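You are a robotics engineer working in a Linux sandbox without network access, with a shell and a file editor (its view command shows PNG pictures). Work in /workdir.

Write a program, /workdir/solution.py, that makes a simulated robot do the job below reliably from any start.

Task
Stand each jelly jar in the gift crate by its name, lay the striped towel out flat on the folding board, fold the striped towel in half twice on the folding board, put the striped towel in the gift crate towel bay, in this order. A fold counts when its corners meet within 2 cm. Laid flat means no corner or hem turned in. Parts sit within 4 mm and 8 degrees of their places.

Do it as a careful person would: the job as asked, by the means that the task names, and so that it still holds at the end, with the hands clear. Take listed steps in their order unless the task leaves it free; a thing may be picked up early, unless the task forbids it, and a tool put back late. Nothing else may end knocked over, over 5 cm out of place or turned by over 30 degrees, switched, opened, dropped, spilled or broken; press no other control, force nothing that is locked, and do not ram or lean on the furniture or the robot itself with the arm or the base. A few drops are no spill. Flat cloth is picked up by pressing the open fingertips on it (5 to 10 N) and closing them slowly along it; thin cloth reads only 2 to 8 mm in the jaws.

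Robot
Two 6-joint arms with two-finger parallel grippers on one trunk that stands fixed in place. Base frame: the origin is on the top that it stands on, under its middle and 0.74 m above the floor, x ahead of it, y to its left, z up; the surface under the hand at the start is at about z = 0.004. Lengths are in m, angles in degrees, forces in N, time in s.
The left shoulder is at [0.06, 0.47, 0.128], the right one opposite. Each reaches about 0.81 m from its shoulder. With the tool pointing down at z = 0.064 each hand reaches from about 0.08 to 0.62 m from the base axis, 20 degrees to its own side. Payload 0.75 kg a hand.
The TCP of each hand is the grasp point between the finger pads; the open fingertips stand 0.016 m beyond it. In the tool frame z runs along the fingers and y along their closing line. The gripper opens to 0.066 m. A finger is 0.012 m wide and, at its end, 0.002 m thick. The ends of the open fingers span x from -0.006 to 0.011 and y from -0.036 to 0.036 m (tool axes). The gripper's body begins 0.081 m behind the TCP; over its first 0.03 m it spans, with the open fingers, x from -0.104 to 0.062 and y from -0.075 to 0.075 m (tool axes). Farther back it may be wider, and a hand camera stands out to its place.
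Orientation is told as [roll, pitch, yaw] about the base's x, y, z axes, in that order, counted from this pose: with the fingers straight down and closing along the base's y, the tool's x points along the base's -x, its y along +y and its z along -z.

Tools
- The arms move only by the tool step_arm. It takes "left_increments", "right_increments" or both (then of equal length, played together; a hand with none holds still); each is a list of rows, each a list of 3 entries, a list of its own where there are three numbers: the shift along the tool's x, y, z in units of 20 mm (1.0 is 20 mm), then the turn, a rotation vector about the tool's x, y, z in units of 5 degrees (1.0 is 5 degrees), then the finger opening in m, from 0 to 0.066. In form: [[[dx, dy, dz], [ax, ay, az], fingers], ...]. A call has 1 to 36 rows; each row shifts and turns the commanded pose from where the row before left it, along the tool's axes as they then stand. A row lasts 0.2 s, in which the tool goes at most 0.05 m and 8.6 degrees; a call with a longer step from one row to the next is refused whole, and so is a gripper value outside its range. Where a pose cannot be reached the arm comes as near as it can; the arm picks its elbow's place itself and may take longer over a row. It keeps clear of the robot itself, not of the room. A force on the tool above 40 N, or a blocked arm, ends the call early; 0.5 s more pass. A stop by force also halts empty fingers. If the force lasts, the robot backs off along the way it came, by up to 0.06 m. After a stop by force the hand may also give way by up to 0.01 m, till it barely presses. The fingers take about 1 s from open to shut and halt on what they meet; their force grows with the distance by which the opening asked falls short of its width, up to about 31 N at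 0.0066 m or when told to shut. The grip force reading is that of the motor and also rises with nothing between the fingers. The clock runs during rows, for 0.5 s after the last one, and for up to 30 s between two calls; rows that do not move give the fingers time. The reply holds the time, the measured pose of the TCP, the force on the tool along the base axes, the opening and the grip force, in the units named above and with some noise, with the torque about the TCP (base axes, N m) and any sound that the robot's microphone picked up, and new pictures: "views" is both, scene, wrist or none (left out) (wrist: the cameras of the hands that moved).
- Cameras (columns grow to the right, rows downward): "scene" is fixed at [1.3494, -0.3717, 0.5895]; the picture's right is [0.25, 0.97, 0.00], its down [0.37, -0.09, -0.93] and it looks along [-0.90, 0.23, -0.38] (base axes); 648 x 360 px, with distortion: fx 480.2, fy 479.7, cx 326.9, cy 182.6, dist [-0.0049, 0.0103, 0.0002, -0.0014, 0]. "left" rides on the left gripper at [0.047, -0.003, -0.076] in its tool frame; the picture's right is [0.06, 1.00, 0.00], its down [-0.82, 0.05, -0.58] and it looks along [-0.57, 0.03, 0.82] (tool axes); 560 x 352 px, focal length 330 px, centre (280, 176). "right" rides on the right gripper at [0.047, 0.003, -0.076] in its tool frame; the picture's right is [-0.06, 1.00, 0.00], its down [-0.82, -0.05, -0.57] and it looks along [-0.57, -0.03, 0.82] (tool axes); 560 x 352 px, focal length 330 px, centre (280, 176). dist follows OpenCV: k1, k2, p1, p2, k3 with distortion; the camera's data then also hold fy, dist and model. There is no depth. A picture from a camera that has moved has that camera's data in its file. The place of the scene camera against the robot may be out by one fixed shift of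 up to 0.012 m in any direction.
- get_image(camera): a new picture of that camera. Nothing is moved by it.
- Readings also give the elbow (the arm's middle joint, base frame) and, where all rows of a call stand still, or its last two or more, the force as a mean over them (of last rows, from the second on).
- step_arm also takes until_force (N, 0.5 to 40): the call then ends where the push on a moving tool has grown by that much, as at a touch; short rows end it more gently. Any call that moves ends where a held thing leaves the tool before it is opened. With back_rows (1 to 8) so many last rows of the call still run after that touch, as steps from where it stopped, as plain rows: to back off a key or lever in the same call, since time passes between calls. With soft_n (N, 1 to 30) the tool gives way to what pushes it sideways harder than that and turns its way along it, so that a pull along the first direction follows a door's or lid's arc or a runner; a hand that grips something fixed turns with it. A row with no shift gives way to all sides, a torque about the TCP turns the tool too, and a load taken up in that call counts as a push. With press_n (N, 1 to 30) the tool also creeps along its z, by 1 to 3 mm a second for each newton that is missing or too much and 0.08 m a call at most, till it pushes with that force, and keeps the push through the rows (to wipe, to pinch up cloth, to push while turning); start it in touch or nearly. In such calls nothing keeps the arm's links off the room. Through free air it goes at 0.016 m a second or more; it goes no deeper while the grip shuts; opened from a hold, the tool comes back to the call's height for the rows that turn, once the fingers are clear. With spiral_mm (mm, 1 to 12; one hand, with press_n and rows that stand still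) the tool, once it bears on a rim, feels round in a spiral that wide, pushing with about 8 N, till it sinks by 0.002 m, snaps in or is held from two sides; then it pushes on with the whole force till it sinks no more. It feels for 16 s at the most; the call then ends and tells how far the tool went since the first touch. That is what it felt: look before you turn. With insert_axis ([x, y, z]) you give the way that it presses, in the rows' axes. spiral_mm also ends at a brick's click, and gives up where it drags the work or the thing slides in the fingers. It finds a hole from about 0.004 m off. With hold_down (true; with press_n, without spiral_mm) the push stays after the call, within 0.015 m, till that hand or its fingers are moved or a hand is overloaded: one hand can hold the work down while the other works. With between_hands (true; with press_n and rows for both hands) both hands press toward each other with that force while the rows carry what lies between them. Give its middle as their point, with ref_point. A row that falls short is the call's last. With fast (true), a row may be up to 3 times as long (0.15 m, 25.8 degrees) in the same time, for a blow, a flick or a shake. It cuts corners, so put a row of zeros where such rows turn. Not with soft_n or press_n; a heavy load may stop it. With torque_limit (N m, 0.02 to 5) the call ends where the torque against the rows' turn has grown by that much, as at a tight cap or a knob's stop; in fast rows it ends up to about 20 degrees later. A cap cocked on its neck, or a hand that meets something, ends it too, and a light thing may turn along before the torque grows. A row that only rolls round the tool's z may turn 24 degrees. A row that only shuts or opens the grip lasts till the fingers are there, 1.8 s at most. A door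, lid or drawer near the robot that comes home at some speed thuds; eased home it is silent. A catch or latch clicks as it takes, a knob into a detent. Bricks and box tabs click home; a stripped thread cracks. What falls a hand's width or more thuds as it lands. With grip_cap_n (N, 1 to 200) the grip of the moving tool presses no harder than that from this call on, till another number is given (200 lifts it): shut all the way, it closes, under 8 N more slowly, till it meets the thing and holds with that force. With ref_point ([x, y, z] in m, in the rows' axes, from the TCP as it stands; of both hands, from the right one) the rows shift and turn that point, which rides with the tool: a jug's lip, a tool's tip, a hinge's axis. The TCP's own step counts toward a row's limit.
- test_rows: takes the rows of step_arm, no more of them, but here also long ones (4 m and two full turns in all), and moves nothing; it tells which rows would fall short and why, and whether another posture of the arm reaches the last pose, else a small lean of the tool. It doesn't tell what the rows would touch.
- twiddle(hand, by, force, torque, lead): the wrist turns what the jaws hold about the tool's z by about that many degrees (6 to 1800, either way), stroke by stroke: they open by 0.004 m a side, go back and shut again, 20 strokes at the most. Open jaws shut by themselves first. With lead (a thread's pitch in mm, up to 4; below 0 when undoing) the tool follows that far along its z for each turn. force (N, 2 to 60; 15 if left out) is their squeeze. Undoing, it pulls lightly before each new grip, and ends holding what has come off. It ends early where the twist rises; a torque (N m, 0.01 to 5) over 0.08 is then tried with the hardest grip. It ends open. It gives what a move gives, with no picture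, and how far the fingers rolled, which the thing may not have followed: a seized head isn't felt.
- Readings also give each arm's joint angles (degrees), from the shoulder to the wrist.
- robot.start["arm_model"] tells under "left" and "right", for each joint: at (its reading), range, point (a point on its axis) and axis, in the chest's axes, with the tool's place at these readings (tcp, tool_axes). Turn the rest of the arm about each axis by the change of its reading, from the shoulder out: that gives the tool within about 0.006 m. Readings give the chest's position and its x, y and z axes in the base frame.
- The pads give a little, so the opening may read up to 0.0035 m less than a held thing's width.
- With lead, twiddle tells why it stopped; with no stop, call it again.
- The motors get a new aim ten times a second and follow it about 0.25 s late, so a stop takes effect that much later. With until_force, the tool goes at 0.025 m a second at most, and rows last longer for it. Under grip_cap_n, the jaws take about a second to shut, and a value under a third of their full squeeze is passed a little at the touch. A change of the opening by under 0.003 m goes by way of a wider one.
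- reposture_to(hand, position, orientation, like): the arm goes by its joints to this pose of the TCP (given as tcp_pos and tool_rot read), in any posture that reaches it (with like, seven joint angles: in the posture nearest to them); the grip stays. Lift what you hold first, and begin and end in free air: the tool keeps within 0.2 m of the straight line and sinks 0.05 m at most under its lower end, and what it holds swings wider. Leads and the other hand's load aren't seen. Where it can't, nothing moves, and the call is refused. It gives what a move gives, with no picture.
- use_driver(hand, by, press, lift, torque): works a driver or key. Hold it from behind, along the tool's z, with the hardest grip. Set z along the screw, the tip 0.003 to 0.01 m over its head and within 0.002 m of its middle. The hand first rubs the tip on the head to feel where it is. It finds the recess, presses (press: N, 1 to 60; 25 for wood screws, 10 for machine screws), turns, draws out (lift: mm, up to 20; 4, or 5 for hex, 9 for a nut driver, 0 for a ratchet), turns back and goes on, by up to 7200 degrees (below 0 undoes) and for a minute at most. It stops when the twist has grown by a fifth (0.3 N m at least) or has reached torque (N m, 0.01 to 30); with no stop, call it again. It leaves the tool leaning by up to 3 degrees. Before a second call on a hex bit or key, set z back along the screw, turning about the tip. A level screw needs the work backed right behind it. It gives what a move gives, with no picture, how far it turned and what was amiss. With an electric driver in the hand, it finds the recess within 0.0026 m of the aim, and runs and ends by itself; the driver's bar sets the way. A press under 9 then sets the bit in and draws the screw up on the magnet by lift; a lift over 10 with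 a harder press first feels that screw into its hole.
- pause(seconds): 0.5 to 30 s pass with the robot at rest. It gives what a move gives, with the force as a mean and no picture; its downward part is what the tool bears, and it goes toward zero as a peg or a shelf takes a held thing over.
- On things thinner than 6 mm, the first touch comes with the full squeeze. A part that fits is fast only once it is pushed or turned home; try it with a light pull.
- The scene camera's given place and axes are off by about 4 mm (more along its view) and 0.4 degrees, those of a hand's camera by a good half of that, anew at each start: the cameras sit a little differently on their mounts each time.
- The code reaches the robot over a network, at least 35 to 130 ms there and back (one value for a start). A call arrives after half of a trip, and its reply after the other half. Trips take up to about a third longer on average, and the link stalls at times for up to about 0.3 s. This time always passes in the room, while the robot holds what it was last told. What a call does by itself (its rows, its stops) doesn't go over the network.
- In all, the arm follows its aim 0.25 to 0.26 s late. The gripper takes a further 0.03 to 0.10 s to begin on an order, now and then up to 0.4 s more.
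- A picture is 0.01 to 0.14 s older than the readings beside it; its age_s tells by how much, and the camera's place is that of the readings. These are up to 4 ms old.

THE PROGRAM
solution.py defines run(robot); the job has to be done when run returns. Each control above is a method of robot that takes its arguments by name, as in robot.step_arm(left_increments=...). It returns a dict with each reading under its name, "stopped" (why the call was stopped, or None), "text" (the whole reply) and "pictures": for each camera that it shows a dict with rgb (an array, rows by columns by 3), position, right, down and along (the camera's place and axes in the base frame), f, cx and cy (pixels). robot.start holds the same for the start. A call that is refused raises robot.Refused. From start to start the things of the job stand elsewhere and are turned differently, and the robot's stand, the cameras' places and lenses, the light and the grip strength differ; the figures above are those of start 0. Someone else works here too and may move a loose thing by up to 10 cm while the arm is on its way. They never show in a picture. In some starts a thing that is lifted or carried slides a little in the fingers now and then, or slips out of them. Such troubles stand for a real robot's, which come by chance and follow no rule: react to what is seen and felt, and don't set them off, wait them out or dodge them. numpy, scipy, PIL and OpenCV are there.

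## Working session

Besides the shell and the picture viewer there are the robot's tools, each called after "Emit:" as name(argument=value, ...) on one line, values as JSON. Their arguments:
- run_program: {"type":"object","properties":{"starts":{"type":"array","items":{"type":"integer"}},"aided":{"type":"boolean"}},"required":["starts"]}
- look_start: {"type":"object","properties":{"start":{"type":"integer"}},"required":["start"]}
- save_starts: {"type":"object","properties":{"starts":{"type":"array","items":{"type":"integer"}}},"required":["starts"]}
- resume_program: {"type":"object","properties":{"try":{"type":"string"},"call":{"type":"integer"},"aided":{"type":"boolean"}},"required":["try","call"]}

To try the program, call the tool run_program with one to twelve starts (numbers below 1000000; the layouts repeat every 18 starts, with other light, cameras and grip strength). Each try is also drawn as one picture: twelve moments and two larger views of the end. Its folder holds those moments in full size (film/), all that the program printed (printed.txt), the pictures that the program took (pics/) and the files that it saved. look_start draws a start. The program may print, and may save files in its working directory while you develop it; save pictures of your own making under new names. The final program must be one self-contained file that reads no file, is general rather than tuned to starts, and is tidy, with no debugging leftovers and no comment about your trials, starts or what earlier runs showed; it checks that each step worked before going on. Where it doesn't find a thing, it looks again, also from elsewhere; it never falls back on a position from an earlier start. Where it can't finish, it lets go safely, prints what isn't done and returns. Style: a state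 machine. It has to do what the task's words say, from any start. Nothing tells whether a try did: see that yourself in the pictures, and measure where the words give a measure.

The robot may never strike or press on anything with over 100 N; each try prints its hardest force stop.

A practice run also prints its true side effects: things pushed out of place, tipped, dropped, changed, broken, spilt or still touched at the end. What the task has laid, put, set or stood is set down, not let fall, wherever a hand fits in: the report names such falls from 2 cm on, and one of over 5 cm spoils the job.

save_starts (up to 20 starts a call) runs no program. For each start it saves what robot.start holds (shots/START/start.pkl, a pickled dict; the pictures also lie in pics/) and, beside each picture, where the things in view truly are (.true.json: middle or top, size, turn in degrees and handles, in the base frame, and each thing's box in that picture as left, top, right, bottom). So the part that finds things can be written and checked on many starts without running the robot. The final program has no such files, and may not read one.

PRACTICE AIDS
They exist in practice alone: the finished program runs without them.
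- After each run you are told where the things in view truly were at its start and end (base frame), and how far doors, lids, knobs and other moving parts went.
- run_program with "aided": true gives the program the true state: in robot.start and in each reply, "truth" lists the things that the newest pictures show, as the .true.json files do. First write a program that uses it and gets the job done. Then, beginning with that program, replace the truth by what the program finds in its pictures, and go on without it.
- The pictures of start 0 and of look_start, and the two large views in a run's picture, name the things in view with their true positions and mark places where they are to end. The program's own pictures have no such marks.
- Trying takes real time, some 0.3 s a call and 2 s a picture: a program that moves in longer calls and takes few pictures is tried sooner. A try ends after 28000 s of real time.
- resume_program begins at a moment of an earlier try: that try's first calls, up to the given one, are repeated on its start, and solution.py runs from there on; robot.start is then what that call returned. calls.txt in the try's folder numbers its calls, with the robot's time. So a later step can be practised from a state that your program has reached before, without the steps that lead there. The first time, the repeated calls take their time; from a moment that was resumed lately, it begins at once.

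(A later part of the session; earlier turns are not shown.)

```bash
cd /workdir/dev; cat parts/80_job.py; cat parts/50_cloth.py; cat build.py; cat e11.py
```

```text
# ---------------------------------------------------------------- the job

class Shape(namedtuple("Shape", "least most dent height")):
    """The bounds on the outline of a well folded towel, and about the height at which that outline lies."""

    def fits(self, box):
        return box.whole and (self.least < box.size).all() and (box.size < self.most).all() and box.dents.max() < self.dent


STRIP = Shape((0.116, 0.344), (0.142, 0.366), 0.018, STRIP_HEIGHT)
PACK = Shape((0.116, 0.15), (0.15, 0.195), 0.022, PACK_HEIGHT)


class Job:
    """The state machine. Each state does one thing, checks what came of it and names the next state."""

    # How often each state may be entered, and what is still not done in it.
    STEPS = ("stand the jars in the crate", "lay the towel flat", "fold the towel twice", "put the towel in the bay")
    STATES = {"survey": (3, 0), "jars": (24, 0), "spread": (80, 1), "fold_lengthwise": (12, 2),
              "check_strip": (30, 2), "fold_across": (18, 2), "stow": (14, 3), "take_out": (8, 1), "check": (4, 3)}

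    def __init__(self, robot):
        self.rig = Rig(robot)
        self.board = self.jar_work = self.cloth = self.spreader = self.folder = None
        self.likely = None      # where to look for the towel first
        self.box = None         # the rectangle round the towel, flat or folded

    def survey(self):
        """Find the board, and calibrate both arms on it."""
        rig = self.rig
        for arm in rig.arms:
            rig.park(arm)
        views = [rig.look()]
        board = find_board(views[0]) or find_board(rig.look(rig.right))
        if board is None:
            raise Trouble("the folding board is not seen")
        plans = {rig.left: [(-105, 0, 0.35, 0.1), (-75, 15, 0.35, 0), (-60, 0, 0.42, 0.1)],
                 rig.right: [(-15, -25, 0.35, 0), (90, 15, 0.35, -0.05), (150, -35, 0.35, -0.05)]}
        for arm, plan in plans.items():
            rig.make_way(arm)
            for yaw, lean, distance, aside in plan:
                rig.travel(arm, arm.viewpoint(at_height(board.place([0, aside]), BOARD_TOP), yaw, lean, distance))
                views.append(rig.look(arm))
            arm.fingers = finger_mask(views[-len(plan):])
        self.board, agreeing = calibrate(rig, views, board)
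        dbg('board', self.board, agreeing)  # DBG
        if np.median(agreeing) < 40:
            raise Trouble("the board's edges are not seen clearly")
        self.jar_work, self.cloth = Jars(rig, self.board), Cloth(rig, self.board)
        self.spreader, self.folder = Spreader(self.cloth), Folder(self.cloth)
        self.likely = self.board.place([0.05, -0.29])
        return "jars"

    def jars(self):
        """Stand one more jar in the crate."""
        work = self.jar_work
        if work.crate is None:
            work.survey_crate()
        if work.to_do:
            work.search()
            work.move_one()
        return "jars" if work.to_do else "spread"

    def spread(self):
        """Handle the towel once, unless it is seen to lie flat on the board."""
        outline = self.cloth.find(self.likely)
        self.likely = self.board.centre
        self.box = self.spreader.handle(outline)
        return "fold_lengthwise" if self.box else "spread"

    def measure(self, outline, shape):
        """Keep the folded towel's rectangle. Tells whether it has this shape, with no layer standing out."""
        self.box = Rectangle(outline) if outline.area > 0.012 else None
        dbg('RESULT', shape.least, pairs(self.rig), self.box and ('| size', mm(self.box.size), 'gaps', mm(self.box.gaps), 'dent', mm(self.box.dents.max()), self.box.whole, self.box.frame))  # DBG
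        return bool(self.box) and shape.fits(self.box)

    def fold_lengthwise(self):
        self.likely = np.array([0.26, self.box.frame.centre[1]])
        return "check_strip" if self.folder.fold_lengthwise(self.box) else "spread"

    def check_strip(self):
        self.rig.make_way(self.rig.right)
        outline = self.cloth.overview(self.likely, distance=0.42, z=STRIP.height)
        return "fold_across" if self.measure(outline, STRIP) else "spread"

    def fold_across(self):
        if self.folder.draw_to_rim(self.box):
            self.likely = np.array([self.box.frame.centre[0], self.board.centre[1] - 0.035])
            return "check_strip"
        if not self.folder.fold_across(self.box):
            return "check_strip"
        self.likely = self.box.frame.place([0, TOWEL[1] / 4])
        return "stow"

    def stow(self):
        self.rig.make_way(self.rig.right)
        if not self.measure(self.cloth.overview(self.likely, distance=0.3, z=PACK.height), PACK):
            return "spread"
        self.likely = self.box.frame.centre
        self.rig.make_way(self.rig.left)
        if not self.folder.lift(self.box):
            self.cloth.put_down([self.rig.left])
            return "stow"
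        return "check" if self.folder.stow(self.jar_work.crate) else "take_out"

    def in_bay(self):
        return self.cloth.overview(self.jar_work.crate.place(BAY), self.rig.left, 0.3, (0,), z=PACK.height)

    def take_out(self):
        """Bring a towel that does not lie well in the bay back to the board."""
        outline, crate = self.in_bay(), self.jar_work.crate
        if (abs(crate.local(outline.points)) < CRATE_HALF).all(axis=1).sum() < 300:
            return "spread"
        self.folder.take_out(outline, crate)
        return "take_out"

    def check(self):
        """See that the towel lies folded in its bay and that all jars still stand."""
        if not self.measure(self.in_bay(), PACK):
            return "take_out"
        self.jar_work.survey_crate()
        return "jars" if self.jar_work.to_do else "done"

    def free_hands(self):
        """Set down whatever is held, and take the hands out of the way."""
        for arm in self.rig.arms:
            if self.jar_work and self.jar_work.holds(arm):
                self.jar_work.set_down(arm)
        if self.cloth:
            self.cloth.put_down(self.rig.arms)
        for arm in sorted(self.rig.arms, key=lambda arm: -arm.side * arm.goal.at[1]):
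            self.rig.go(arm, Goal(at_height(arm.goal.at, max(arm.goal.at[2], 0.12))))
            self.rig.park(arm)


def run(robot):
    job, state, entered = Job(robot), "survey", Counter()
    while state != "done":
        most, step = job.STATES[state]
        entered[state] += 1
        if entered[state] > most:
            print("Giving up. Not done:", "; ".join(job.STEPS[step:]))
            break
        try:
            dbg('STATE', state, robot.t)  # DBG
            if job.stop(state): break  # DBG
            state = getattr(job, state)()
        except (Trouble, robot.Refused) as trouble:
            print(f"Trouble in {state}: {trouble}")
            dbg(_tb.format_exc())  # DBG
            job.free_hands()
            state = state if state in ("survey", "jars", "take_out") else "take_out" if step == 3 else "spread"
    job.free_hands()
# ---------------------------------------------------------------- handling cloth

TOWEL = np.array([0.254, 0.354])        # across and along the stripes
CLOTH_TOP = BOARD_TOP + 0.002

# A pinch: its place, the way its ridge runs into the cloth, the shift of the hand while it closes, the
# opening that it starts from, and places that the hand has to reach afterwards without leaning farther.
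Grip = namedtuple("Grip", "at inward shift opening route", defaults=(np.zeros(2), 0.052, ()))


def tip_grip(tip):
    """A pinch across a tip of any shape."""
    return Grip(tip.at + (0.038 if tip.flaw < 35 else 0.028) * tip.inward, tip.inward)


def corner_grip(tip, along, margin=0.013):
    """A pinch that gathers the start of the corner's edge `along`, and leaves the rest of it where it lies."""
    across = unit(tip.inward - (tip.inward @ along) * along)
    return Grip(tip.at + 0.034 * along + margin * across, across, 0.024 * along)


class Cloth:
    """Looking at the towel, pinching it, carrying it and letting it go."""

    PINCH_FORCE, DRAG_FORCE = 7, 4
    MOST_LEAN = 22
    GATHERED = 0.06         # of an edge, by a corner grip

    def __init__(self, rig, board):
        self.rig, self.board = rig, board
        self.facing = {}        # hand -> its yaw less the heading from its pinch into the cloth
        self.shifts = {}        # hand -> its shift while it closed, in tool axes

    def view(self, target, arm, distance, yaws, least_lean=-35):
        pose = arm.vantage(at_height(target, CLOTH_TOP), distance, arm.by_least_turn(yaws), least_lean)
        self.rig.travel(arm, pose, OPEN)
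        return self.rig.look(arm)

    def overview(self, target, arm=None, distance=0.47, yaws=(90, -90), least_lean=-35, z=CLOTH_TOP):
        """The towel's outline from high above a point."""
        return Outline([self.view(target, arm or self.rig.right, distance, yaws, least_lean)], target, z=z)

    def find(self, likely):
        """The towel's whole outline, looked for where it is likely to lie and then all over its side of the table."""
        right = self.rig.right
        self.rig.make_way(right)
        for target in (likely, *self.board.place([[0, 0], [0.05, -0.3], [-0.05, 0.15], [0.05, -0.45], [-0.12, -0.2]])):
            views = []
            for _ in range(3):
                beside = self.board.local(target)[1] < -0.17
                views.append(self.view(target, right, *((0.36, (0, 45, -45, 90)) if beside else (0.47, (90, -90)))))
                outline = Outline(views, target)
                if outline.area < 0.004:
                    break
                points, true_edge = outline.border()
                if true_edge.all():
                    return outline
                middle = (points.min(axis=0) + points.max(axis=0)) / 2
                target = middle + 0.05 * unit(points[~true_edge][np.sum(~true_edge) // 2] - middle)
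            else:
                return outline
        raise Trouble("the towel is nowhere to be seen")

    def pinch_pose(self, arm, grip):
        """The pose for a pinch whose ridge runs into the cloth, or as nearly so as the arm reaches."""
        at = at_height(grip.at, BOARD_TOP)
        for askew in (0, 10, -10, 20, -20, 30, -30):
            yaw = min(heading(grip.inward) + askew + np.array([0, 180]), key=lambda yaw: abs(arm.roll(at, yaw)))
            most = self.MOST_LEAN if abs(askew) > 10 or len(grip.route) else 14
            poses = [arm.level(point, yaw, most) for point in (at, at + at_height(grip.shift, 0), *grip.route)]
            if all(poses):
                return Pose(at, min(poses, key=lambda pose: -pose.axes[2, 2]).axes)
        return None

    def close_look(self, arm, tip, grip):
        """The same tip as the hand's camera sees it from close above. None if it is no longer there."""
        pose = self.pinch_pose(arm, grip)
        if pose is None:
            return None
        yaw, _ = yaw_and_lean(pose.axes)
        at = at_height((tip.at + grip.at) / 2 - 0.035 * toward(yaw), CLOTH_TOP) - 0.11 * pose.axes[:, 2]
        self.rig.travel(arm, arm.level(at, yaw, 40) or arm.upright(at, yaw), OPEN)
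        outline = Outline([self.rig.look(arm)], tip.at, 0.1)
        same = [other for other in outline.tips() if length(other.at - tip.at) < 0.025 and other.inward @ tip.inward > 0.5]
        if same:
            return min(same, key=lambda other: length(other.at - tip.at))
        still_there = outline.area and length(outline.border()[0] - tip.at).min() < 0.015
        return tip if still_there else None

    def press(self, arms, force):
        """Press the open fingertips down, and tilt each hand little by little until both of them bear."""
        self.rig.move({arm: [Goal()] for arm in arms}, least_rows=5, press_n=force)
        ways = {}
        for _ in range(7):
            bearing = [arm for arm in arms if arm in ways or arm.force[2] > 6]
            for arm in bearing:
                way = np.sign(arm.twist) if abs(arm.twist) > 0.12 else 0
                ways[arm] = way if ways.get(arm, way) == way else 0
            if len(bearing) == len(arms) and not any(ways.values()):
                return
            self.rig.move({arm: [Goal(None, arm.goal.axes @ turn(0, 0.7 * ways.get(arm, 0)))] for arm in arms},
                          rest=2, press_n=force)

    def come_down(self, poses, opening, heights=(0.028, 0.016, 0.007)):
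        """Bring free hands from above to the last of these heights over their poses."""
        self.rig.move({arm: [Goal(*arm.upright(at_height(at, 0.07), yaw_and_lean(axes)[0]), opening)]
                       for arm, (at, axes) in poses.items()})
        self.rig.close_in({arm: [Goal(at + height * UP, axes) for height in heights] for arm, (at, axes) in poses.items()}, 0.15)

    def lift_off(self, arms):
        self.rig.move({arm: [arm.upright(arm.goal.at + 0.06 * UP, yaw_and_lean(arm.goal.axes)[0])] for arm in arms},
                      speed=0.12)

    def drag(self, spots, targets):
        """Slide the cloth over the board with the shut fingertips pressed lightly on it."""
        poses = {}
        for arm, spot in spots.items():
            ends = [arm.level(at_height(end, BOARD_TOP), arm.bearing(spot), 50) for end in (spot, targets[arm])]
            if not all(ends):
                return False
            poses[arm] = Pose(ends[0].at, min(ends, key=lambda pose: -pose.axes[2, 2]).axes)
        self.come_down(poses, 0.008)
        self.rig.move({arm: [Goal()] for arm in spots}, least_rows=4, press_n=self.DRAG_FORCE)
        self.rig.move({arm: [Goal(at_height(targets[arm], arm.goal.at[2]))] for arm in spots}, speed=0.05,
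                      press_n=self.DRAG_FORCE)
        dbg('DRAGGED', *(arm.pose.at - at_height(targets[arm], 0) for arm in spots))  # DBG
        self.lift_off(spots)
        return True

    def pinch(self, grips, force=PINCH_FORCE):
        """Press the open fingertips on the cloth and close them along it. Tells whether all hands hold."""
        rig, arms = self.rig, list(grips)
        poses = {arm: self.pinch_pose(arm, grip) for arm, grip in grips.items()}
        if not all(poses.values()):
            return False
        self.come_down(poses, grips[arms[0]].opening)
        self.press(arms, force)
        dbg('PRESSED', *map(st, arms), *((arm.pose.at - poses[arm].at)[:2] for arm in arms))  # DBG
        closing = {arm: [Goal(arm.goal.at + at_height(grips[arm].shift, 0), None, SHUT)] for arm in arms}
        if rig.move(closing, least_rows=8, rest=2, press_n=force):
            rig.move({arm: [Goal(opening=SHUT)] for arm in arms}, rest=3)
        for arm in arms:
            self.facing[arm] = yaw_and_lean(poses[arm].axes)[0] - heading(grips[arm].inward)
            self.shifts[arm] = at_height(grips[arm].shift, 0) @ poses[arm].axes
        rig.move({arm: [Goal(arm.pose.at + 0.025 * UP, poses[arm].axes)] for arm in arms}, speed=0.08)
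        return all(map(self.holds, arms))

    @staticmethod
    def holds(arm):
        return arm.opening == SHUT and arm.width > 0.0006

    def held(self, arm, at, inward):
        """The pose in which a hand's pinch is at this place with its cloth leading off toward `inward`."""
        roll = np.clip(arm.roll(at, inward + self.facing[arm]), -160, 160)
        return (at[2] < 0.03 and arm.level(at, arm.bearing(at) + roll, 35)) or arm.upright(at, arm.bearing(at) + roll)

    def carry(self, ways, speed=0.2):
        """Take each hand's pinch along its (x, y, z, inward) points. Tells whether all hands still hold."""
        self.rig.move({arm: [self.held(arm, point[:3], point[3]) for point in way] for arm, way in ways.items()}, speed)
        return all(map(self.holds, ways))

    def release(self, arms):
        """Open and lift off, undoing the pinches so that the outer fingers draw the gathered cloth out."""
        shifts = {arm: at_height(arm.goal.axes @ self.shifts.pop(arm, np.zeros(3)), 0) for arm in arms}
        self.rig.move({arm: [Goal(arm.goal.at - shifts[arm], None, 0.05)] for arm in arms}, least_rows=5, rest=2)
        self.lift_off(arms)

    def put_down(self, arms):
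        """Lower whatever the hands still hold onto the board and let go."""
        arms = [arm for arm in arms if arm.opening == SHUT]
        for arm in arms:
            if self.holds(arm):
                at = at_height(arm.goal.at, 0.02)
                at[0] = np.clip(at[0], *(self.board.centre[0] + np.array([-0.1, 0.08])))
                self.rig.go(arm, arm.upright(at, yaw_and_lean(arm.goal.axes)[0]), speed=0.15)
        if arms:
            self.release(arms)

    def take(self, wanted):
        """Look closely at each hand's (tip, way to grip it) and pinch it. Returns the tips, or None."""
        tips = {arm: self.close_look(arm, tip, grip(tip)) for arm, (tip, grip) in wanted.items()}
        if not all(tips.values()):
            return None
        if self.pinch({arm: wanted[arm][1](tip) for arm, tip in tips.items()}):
            return tips
        self.put_down(list(tips))
        return None
"""build.py [exp]: concatenates parts into solution.py; with an experiment file it adds the debug wrapper."""
import glob,sys,os
D=os.path.dirname(os.path.abspath(__file__))
def core(): return "\n\n".join(open(f).read() for f in sorted(glob.glob(D+'/parts/*.py')))
if __name__=='__main__':
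    s=core(); open(D+'/core.py','w').write(s)
    if len(sys.argv)>1 and sys.argv[1]!='final':
        s+="\n\n"+open(D+'/debug.py').read()+"\n\n"+open(D+'/'+sys.argv[1]).read()
    if sys.argv[1:]==['final']: s=''.join(l for l in s.splitlines(True) if '# DBG' not in l)
    if len(sys.argv)>1:
        compile(s,'solution.py','exec'); open(D+'/../solution.py','w').write(s); print(len(s.splitlines()),'lines')
exec(open('/workdir/dev/common.py').read())
SCENES=False
LIMIT=620
def stop(job,state):
    t=job.rig.robot.t
    if state=='jars' and not hasattr(job,'k'): job.k=START
    if state=='fold_lengthwise':
        k=job.k=job.k+1; F=job.folder
        F.FROM_CORNERS=(0.046,0.06)[k%2]; F.LAST_HEIGHT=(0.02,0.04)[k//2%2]
        dbg('NOTE VARIANT',F.FROM_CORNERS,F.LAST_HEIGHT)
    if state!=getattr(job,'last',None): print('%s@%d'%(state,t),end=' '); job.last=state
    return state in('spread','take_out') and t>LIMIT or t>LIMIT+130
Job.stop=stop
_check=Job.check
def check(job):
    r=_check(job); print('[%s %s]'%(r,pairs(job.rig).split('spread')[-1][:3]),end=' ')
    return 'take_out' if r=='done' and job.rig.robot.t<LIMIT-110 else r
Job.check=check
run=harness(run)
```

```bash
cd /workdir/dev; cat parts/60_spread.py; cat parts/40_outline.py
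```

```text
# ---------------------------------------------------------------- spreading the towel

def edge_grip(way):
    """How to grip a corner so as to gather the start of its edge that leads about this way."""
    def grip(tip):
        edges = [toward(heading(tip.long_edge) + angle) for angle in (0, 90, 180, 270)]
        along = max(edges, key=lambda edge: edge @ way)
        return corner_grip(tip, along if tip.flaw < 35 and along @ way > 0.85 else way)
    return grip


class End(namedtuple("End", "at way yaw", defaults=(None,))):
    """A place on an end of the folded towel, the way from there into the cloth, and the yaw of a hand at it."""

    @property
    def side(self):
        return toward(heading(self.way) + 90)

    def place(self, inward):
        return self.at + inward * self.way

    def axes(self, lean):
        return tool_axes(self.yaw, lean, heading(self.way))


class Rectangle:
    """The rectangle, square to the stripes, round a towel that lies open or folded."""

    def __init__(self, outline):
        yaw = wrap(outline.stripes(outline.points.mean(axis=0), 0.3)[0] - 90, 180)
        low, high = np.percentile(Frame(np.zeros(2), yaw).local(outline.points), [0.2, 99.8], axis=0)
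        self.outline = outline
        self.frame, self.size = Frame(Frame(np.zeros(2), yaw).place((low + high) / 2), yaw), high - low
        self.corners = self.frame.corners(self.size / 2)        # from near right round to near left
        self.across, self.along = toward(yaw), toward(yaw + 90)
        tips = outline.tips()
        self.tips = [min(tips, key=lambda tip: length(tip.at - corner)) for corner in self.corners]
        self.gaps = np.array([length(tip.at - corner) for tip, corner in zip(self.tips, self.corners)])
        points, true_edge = outline.border()
        self.border = self.frame.local(points)
        self.dents = (self.size / 2 - abs(self.border)).min(axis=1)
        self.share, self.whole = outline.area / TOWEL.prod(), true_edge.mean() > 0.97

    def is_flat(self):
        """Whether it is the whole towel, with no corner or hem turned in."""
        return (self.whole and self.share > 0.955 and max(self.gaps.max(), self.dents.max()) < 0.012
                and (abs(self.size - TOWEL) < 0.01).all())

    def end(self, sense, from_hem=TOWEL[0] / 4):
        """The left (1) or right (-1) end of the folded towel, so far from its far side and square to the stripes."""
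        near = self.frame.place([0, sense * (self.size[1] / 2 - 0.04)])
        frame = Frame(near, self.frame.yaw + wrap(self.outline.stripes(near, 0.05)[0] - 90 - self.frame.yaw, 180))
        across, along = frame.local(self.outline.points).T
        middle = np.percentile(across[abs(along) < 0.025], 99.5) - from_hem
        beyond = np.percentile(sense * along[abs(across - middle) < 0.015], 99.7)
        return End(frame.place([middle, sense * beyond]), -sense * toward(frame.yaw + 90))

    def worse_side(self):
        """1 if the far long edge is the more turned in, -1 if the near one."""
        return np.sign(self.border[self.dents.argmax(), 0])

    def margin(self, frame, half):
        """How far it stays inside another rectangle."""
        return (half - abs(frame.local(self.corners))).min()


class Spreader:
    """Gets the towel from a heap to flat, one handling at a time.

    However the towel hangs, its lowest point is a corner, and hung from that one it is the opposite corner.
    Held by those two and laid down it makes a triangle, which shows a third one. Held by a long edge it
    hangs, and lies, flat.
    """

    DIAGONAL = length(TOWEL)
    TIP_GRIP = 0.045        # of each edge, gathered by a pinch across a corner

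    def __init__(self, cloth):
        self.cloth, self.rig, self.board = cloth, cloth.rig, cloth.board
        self.tried = []     # places of the tips that gave no hold
        self.draws = 0      # since it was last laid down
        self.relays = 0     # since it was last hung up
        self.place = Frame(self.board.place([np.clip(0.28 - self.board.centre[0], -0.012, 0), 0.008]), self.board.yaw)

    def hang(self, tip):
        """Lift the towel by this tip with the right hand. Returns how far it hangs down, or None."""
        cloth, right = self.cloth, self.rig.right
        if not cloth.take({right: (tip, tip_grip)}):
            self.tried.append(tip.at)
            return None
        self.tried, self.relays, inward = [], 0, heading(tip.inward)
        easy = min((90, -90), key=lambda way: abs(wrap(way - inward)))
        if not cloth.carry({right: [(*right.goal.at[:2], 0.12, inward), (0.3, -0.4, 0.33, inward), (0.29, -0.42, 0.455, easy)]}):
            cloth.put_down([right])
            return None
        self.rig.go(right, Goal(), rest=3)
        return np.clip(Hanging(self.rig.look(), [right.pose.at]).length, 0.26, 0.39)

    def hand_over(self, hang):
        """Brush the hanging towel over the board so that its lowest tip trails, and take that with the left hand."""
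        cloth, (left, right) = self.cloth, self.rig.arms
        x, y = 0.23, min(self.board.centre[1] + 0.19, 0.03)
        run = 0.27 + 0.65 * (hang - 0.25)
        path = [(0.0, max(hang + 0.03, 0.4)), (0.0, hang + 0.02), (0.12, hang - 0.035), (0.25, hang - 0.15), (run, 0.08)]
        if cloth.carry({right: [(x, y - gone, z, 90) for gone, z in path]}):
            self.rig.go(right, Goal(None, tool_axes(yaw_and_lean(right.goal.axes)[0], 25, 90)))
            expected = np.array([x, y - 0.07])
            for _ in range(2):
                tips = cloth.overview(expected, left, 0.28, (-90,), -10).tips()
                tips = [tip for tip in tips if length(tip.at - expected) < 0.13 and tip.inward[1] < -0.3
                        and tip.at[1] > y - run + 0.17 and cloth.pinch_pose(left, tip_grip(tip))]
                if tips and cloth.take({left: (max(tips, key=lambda tip: tip.at[1] - tip.flaw / 4000), tip_grip)}):
                    return cloth.holds(right)
        return False

    def lay(self, holds, sense, depth, end):
        """Lay what hangs `depth` below both hands toward +x (1) or -x (-1), till the hands are at x = `end`.

        `holds` gives each hand's y and the heading of its ridge.
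        """
        start = 0.145 if sense > 0 else min(end + depth + 0.08, 0.48)
        here = np.mean([arm.goal.at[0] for arm in holds])
        rise = [(here, max(0.12, self.rig.left.goal.at[2])), ((here + start) / 2, depth + 0.05), (start, depth + 0.04)]
        descent = [(start + 0.04 * (end - start), depth + 0.02), (start + 0.3 * (end - start), depth - 0.025),
                   (end - sense * 0.025, 0.035), (end, 0.013)]
        for path in (rise, descent):
            held = self.cloth.carry({arm: [(x, y, z, ridge) for x, z in path] for arm, (y, ridge) in holds.items()})
            if not held:
                return False
            self.rig.settle(list(holds), 0.003, 1)
            self.rig.look()  # DBG
        return True

    def open_diagonal(self):
        """Lay the towel as a triangle, trade the right corner for the long edge's other end, and lay it flat."""
        cloth, (left, right) = self.cloth, self.rig.arms
        end, span = self.board.centre[1] + 0.165, self.DIAGONAL - 0.08
        if not cloth.carry({left: [(0.28, end, z, -90) for z in (0.14, 0.28)],
                            right: [(0.28, end - 0.21, z, 90) for z in (0.14, 0.28)]}):
            return False
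        cloth.carry({right: [(0.28, end - 0.25, 0.28, 90)]}, 0.1)
        taut = self.rig.go(right, cloth.held(right, np.array([0.28, end - span, 0.28]), 90), until_force=12)
        holds = {left: (end, -90), right: (right.goal.at[1] + (0.015 if taut else 0), 90)}
        dbg('STRETCH', taut, end - holds[right][0], left.width, right.width)  # DBG
        # The flap whose long edge leads from the left hand has to come to lie on top.
        sense = -1 if Hanging(self.rig.look(), [left.pose.at, right.pose.at]).stripes > 0 else 1
        x = 0.19 if sense < 0 else 0.41
        if not self.lay(holds, sense, 0.21, x) or end - holds[right][0] < span - 0.06:
            return False
        cloth.release([right])
        expected = np.array([x - sense * 0.19, end - 0.25])
        for _ in range(2):
            tips = cloth.overview(np.array([0.3, end - 0.24]), distance=0.4).tips()
            tips = [tip for tip in tips if length(tip.at - expected) < 0.1]
            apex = min(tips, key=lambda tip: tip.flaw + 500 * length(tip.at - expected), default=None)
            dbg('APEX', sense, expected, apex)  # DBG
            if apex is None:
                break
            if cloth.take({right: (apex, edge_grip(toward(heading(left.goal.at[:2] - apex.at) - 90 * sense)))}):
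                return self.lay_flat(-sense, by_tip=True)
        return False

    def lay_flat(self, sense, by_tip=False):
        """Lay the towel by the long edge that the hands hold, somewhat beyond its place.

        Sliding it back from there draws out the hem, which tends to come down turned under.
        """
        cloth, (left, right) = self.cloth, self.rig.arms
        x, y = self.place.centre
        holds = {arm: (y + arm.side * (TOWEL[1] / 2 - 0.018), -90 * arm.side) for arm in (left, right)}
        if by_tip:
            holds[left] = (y + TOWEL[1] / 2 - self.TIP_GRIP, -90 - 35 * sense)
        depth = TOWEL[0] - (self.TIP_GRIP if by_tip else cloth.GATHERED)
        if not self.lay(holds, sense, depth, max(x + sense * (depth - TOWEL[0] / 2 + 0.085), 0.135)):
            return False
        cloth.release([left, right])
        self.draws = 0
        return True

    def draw(self, box, side, beyond):
        """Draw the open towel by the corners of one long edge, and them apart, to so far beyond its place."""
        left, right = self.rig.arms
        tips = dict(zip((right, left), (box.tips[1], box.tips[2]) if side > 0 else (box.tips[0], box.tips[3])))
        spots = {arm: box.frame.local(tip.at) - [side * 0.018, arm.side * 0.02] for arm, tip in tips.items()}
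        end = side * (box.size[0] / 2 + beyond - 0.012)
        targets = {arm: self.place.place([end, spot[1] + arm.side * 0.012]) for arm, spot in spots.items()}
        nearest = np.array([0.125, -np.inf])     # to the pole
        self.draws += 1
        return self.cloth.drag({arm: box.frame.place(spot) for arm, spot in spots.items()},
                               {arm: np.maximum(target, nearest) for arm, target in targets.items()})

    def smooth(self, box):
        """Take a turned-in edge out past the board's rim, which combs it open as the towel is drawn back."""
        astray = self.place.local(box.frame.centre)[0]
        if abs(astray) > 0.02 if box.is_flat() else box.worse_side() * astray > 0.035:
            return self.draw(box, -np.sign(astray), 0.0)
        return self.draw(box, box.worse_side(), 0.065)

    def doubt(self, tip):
        return tip.flaw + 60 * sum(length(tip.at - at) < 0.03 for at in self.tried)

    def open_edge(self, tips):
        """The best pair of corners that show a whole long edge across the board, with the sense to lay it in."""
        left, right = self.rig.arms
        choices = []
        for a in tips:
            for b in tips:
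                along = unit(a.at - b.at)
                across = toward(heading(along) - 90) * np.sign(a.inward @ toward(heading(along) - 90))
                fits = (0.28 < length(a.at - b.at) < 0.38 and along[1] > 0.6 and b.inward @ across > 0.2
                        and a.long_edge @ along < -0.8 and b.long_edge @ along > 0.8)
                wanted = {left: (a, edge_grip(across)), right: (b, edge_grip(across))}
                if fits and all(self.cloth.pinch_pose(arm, grip(tip)) for arm, (tip, grip) in wanted.items()):
                    choices.append((self.doubt(a) + self.doubt(b), wanted, -int(np.sign(across[0]))))
        return min((choice for choice in choices if choice[0] < 110), key=lambda choice: choice[0], default=[None] * 3)[1:]

    def handle(self, outline):
        """Do the most useful thing to the towel as it lies. Returns its rectangle if it is flat on the board already."""
        cloth, (left, right) = self.cloth, self.rig.arms
        tips, share = outline.tips(), outline.area / TOWEL.prod()
        dbg('HANDLE', round(share, 2), [(t.at, round(t.flaw)) for t in tips])  # DBG
        if share > 0.72:
            box = Rectangle(outline)
            dbg('OPEN', box.frame, box.size, np.round(box.gaps, 3), 'dent %.3f' % box.dents.max(), box.worse_side(), box.whole, pairs(self.rig))  # DBG
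            astray = length(box.corners - self.place.corners(box.size / 2)).max()
            if box.is_flat() and astray < 0.03 and box.margin(self.board, BOARD_HALF) > 0.002:
                self.draws = self.relays = 0
                return box
            nearly = share > 0.82 and box.gaps.max() < 0.04 and self.draws < 3
            if (nearly or box.is_flat() and self.draws < 6) and abs(box.frame.yaw) < 25 and self.smooth(box):
                return None
        wanted, sense = self.open_edge(tips if share > 0.62 and self.relays < 2 else [])
        if wanted:
            self.relays += 1
            if not cloth.take(wanted):
                self.tried += [tip.at for tip, _ in wanted.values()]
            elif not self.lay_flat(sense):
                cloth.put_down([left, right])
            return None
        tips = [tip for tip in tips if cloth.pinch_pose(right, tip_grip(tip))]
        if not tips:
            raise Trouble("no corner of the towel is in reach")
        middle = outline.points.mean(axis=0)
        hang = self.hang(min(tips, key=lambda tip: self.doubt(tip) - 500 * length(tip.at - middle)))
        dbg('HANG', hang)  # DBG
        if hang and not (self.hand_over(hang) and self.open_diagonal()):
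            cloth.put_down([left, right])
        return None
# ---------------------------------------------------------------- seeing the towel

# A point of the outline that sticks out. `flaw` tells in degrees how far it is from a true corner of the
# towel, which is square and has one edge, the long one, along the stripes.
Tip = namedtuple("Tip", "at inward angle flaw long_edge")


def finger_mask(views):
    """The pixels that the open fingers cover: those that are dark in all these views of one hand."""
    dark = np.max([view.rgb.max(axis=2) for view in views], axis=0) < 95
    return cv2.dilate(cv2.morphologyEx(np.uint8(dark), cv2.MORPH_OPEN, disc(2)), disc(5)) > 0


def biggest_part(mask, counted):
    """The connected part of a mask that has the most counted cells, without holes."""
    parts, count = ndimage.label(mask)
    if not count:
        return np.zeros(mask.shape, bool)
    return ndimage.binary_fill_holes(parts == 1 + np.bincount(parts[counted], minlength=2)[1:].argmax())


def stripes_in(rgb, where):
    """Heading of the stripes in a raster, and how well they agree on it (0 to 1)."""
    whiteness = ndimage.gaussian_filter(np.minimum((rgb[..., 0] + 4) / (rgb[..., 2] + 4), 1), 1.0)
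    along_rows, along_columns = (slope[where] for slope in np.gradient(whiteness))
    slopes = (along_rows + 1j * along_columns) ** 2
    return np.degrees(np.angle(slopes.sum())) / 2 + 90, abs(slopes.sum()) / max(abs(slopes).sum(), 1e-9)


class Hanging:
    """The towel as the scene camera sees it hang from the hands, on the upright plane (y, z) through them."""

    def __init__(self, view, hands):
        middle = np.mean(hands, axis=0)
        grid = Grid((middle[1], middle[2] / 2 + 0.02), (0.2, middle[2] / 2), 0.002)
        points = np.insert(grid.points(), 0, middle[0], axis=-1)
        self.rgb = view.colours(view.project(points))
        red, green, blue = np.moveaxis(ndimage.gaussian_filter(self.rgb, (1, 1, 0)), -1, 0)
        before_pole = abs(unit((points - view.at)[..., :2]) @ [view.at[1], -view.at[0]]) < 0.022
        blue = (blue > np.where(before_pole, 1.9, 1.15) * red + 6) & (blue > green)
        joined = cv2.morphologyEx(np.uint8(blue), cv2.MORPH_CLOSE, disc(7)) > 0
        self.mask = joined & biggest_part(cv2.dilate(np.uint8(joined), disc(13)), blue)
        y, z = grid.place(np.argwhere(self.mask)).T
        self.length = middle[2] - z.min(initial=middle[2]) + 0.012         # with the white hem
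        self.sag = middle[2] - z[abs(y - middle[1]) < 0.015].max(initial=0.0)
        self.stripes = wrap(stripes_in(self.rgb, cv2.erode(np.uint8(self.mask), disc(5)) > 0)[0], 180)


class Outline:
    """The towel as seen from above, from one or more views. Where views overlap, the first counts."""

    def __init__(self, views, centre, half=0.35, z=BOARD_TOP + 0.002, cell=0.001):
        self.grid = Grid(centre, half, cell)
        self.rgb = np.zeros(self.grid.shape + (3,), np.float32)
        self.seen = np.zeros(self.grid.shape, bool)
        for view in views:
            pixels = view.project(at_height(self.grid.points(), z)).astype(np.float32)
            free = np.pad(np.ones(np.subtract(view.rgb.shape[:2], 4), np.uint8), 2)
            if view.arm and view.opening != SHUT:
                free[view.arm.fingers] = 0
            new = (cv2.remap(free, pixels, None, cv2.INTER_NEAREST) > 0) & ~self.seen
            self.rgb[new] = view.colours(pixels)[new]
            self.seen |= new
        red, green, blue = np.moveaxis(self.rgb + 4, -1, 0)
        self.blue = self.seen & (blue > 1.25 * red) & (blue > 1.05 * green) & (blue > 35)
        self.blue = cv2.morphologyEx(np.uint8(self.blue), cv2.MORPH_OPEN, disc(1)) > 0
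        from_blue = ndimage.distance_transform_edt(~self.blue) * cell
        table = (from_blue > 0.01) & (from_blue < 0.04) & is_table(self.rgb)
        palest_table = np.percentile((blue / red)[table], 98) if table.sum() > 50 else 0.0
        white = self.seen & (blue > max(0.76, palest_table + 0.05) * red) & (blue > 70)
        cloth = np.uint8(self.blue | (white & (from_blue < 0.01)))
        cloth = cv2.morphologyEx(cloth, cv2.MORPH_CLOSE, disc(round(0.003 / cell)))
        self.mask = biggest_part(cloth, self.blue)
        self.area = self.mask.sum() * cell ** 2
        self.points = self.grid.place(np.argwhere(self.mask))
        self.hidden = ndimage.distance_transform_edt(self.seen) * cell     # distance to what is not seen

    def border(self):
        """The outline's points in order, and whether each is a true edge rather than the end of the view."""
        contours, _ = cv2.findContours(np.uint8(self.mask), cv2.RETR_EXTERNAL, cv2.CHAIN_APPROX_NONE)
        index = max(contours, key=len)[:, 0, ::-1]
        return self.grid.place(index), self.hidden[tuple(index.T)] > 0.004

    def stripes(self, point, radius):
        near = length(self.grid.points() - point) < radius
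        return stripes_in(self.rgb, near & (cv2.erode(np.uint8(self.mask), disc(4)) > 0))

    def tips(self, radius=0.025):
        """The corners of the outline, best first."""
        if self.area < 0.001:
            return []
        points, true_edge = self.border()
        kernel = disc(round(radius / self.grid.cell)).astype(np.float32)
        cover = cv2.filter2D(np.float32(self.mask | ~self.seen), -1, kernel / kernel.sum())
        angles = 360 * self.grid.read(cover, points)
        sharpest = ndimage.minimum_filter1d(angles, round(1.6 * radius / self.grid.cell), mode="wrap")
        tips = []
        for i in sorted(np.flatnonzero((angles == sharpest) & (angles < 155) & true_edge), key=angles.__getitem__):
            if all(length(points[i] - tip.at) > 0.02 for tip in tips):
                tips.append(self.tip(np.roll(points, -i, axis=0)))
        return sorted(tips, key=lambda tip: tip.flaw)

    def tip(self, points):
        """The tip at the first of the outline's points, from the straight lines of its two edges."""
        middles, ways, bends = [], [], []
        for side in (points[:60], points[:-61:-1]):
            away = np.maximum.accumulate(length(side - points[0]))
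            edge = side[(away > 0.006) & (away < 0.036)] if away[-1] > 0.012 else side
            way, across = np.linalg.svd(edge - edge.mean(axis=0), full_matrices=False)[2]
            middles.append(edge.mean(axis=0))
            ways.append(way * np.sign(way @ (middles[-1] - points[0])))
            bends.append(np.std(edge @ across))
        angle = abs(wrap(heading(ways[0]) - heading(ways[1])))
        at = middles[0] + ways[0] * np.linalg.lstsq(np.transpose([ways[0], -ways[1]]), middles[1] - middles[0])[0][0]
        blunt = length(at - points[0])
        at = at if blunt < 0.006 else points[0]
        inward = unit(unit(middles[0] - at) + unit(middles[1] - at))
        stripes, clear = self.stripes(at + 0.02 * inward, 0.028)
        askew = [abs(wrap(heading(way) - stripes, 180)) for way in ways]
        flaw = 0.7 * abs(angle - 90) + min(askew) + 60 * (1 - clear) + 5000 * sum(bends) + 1000 * min(blunt, 0.01)
        return Tip(at, inward, angle, flaw, ways[int(np.argmin(askew))])
```

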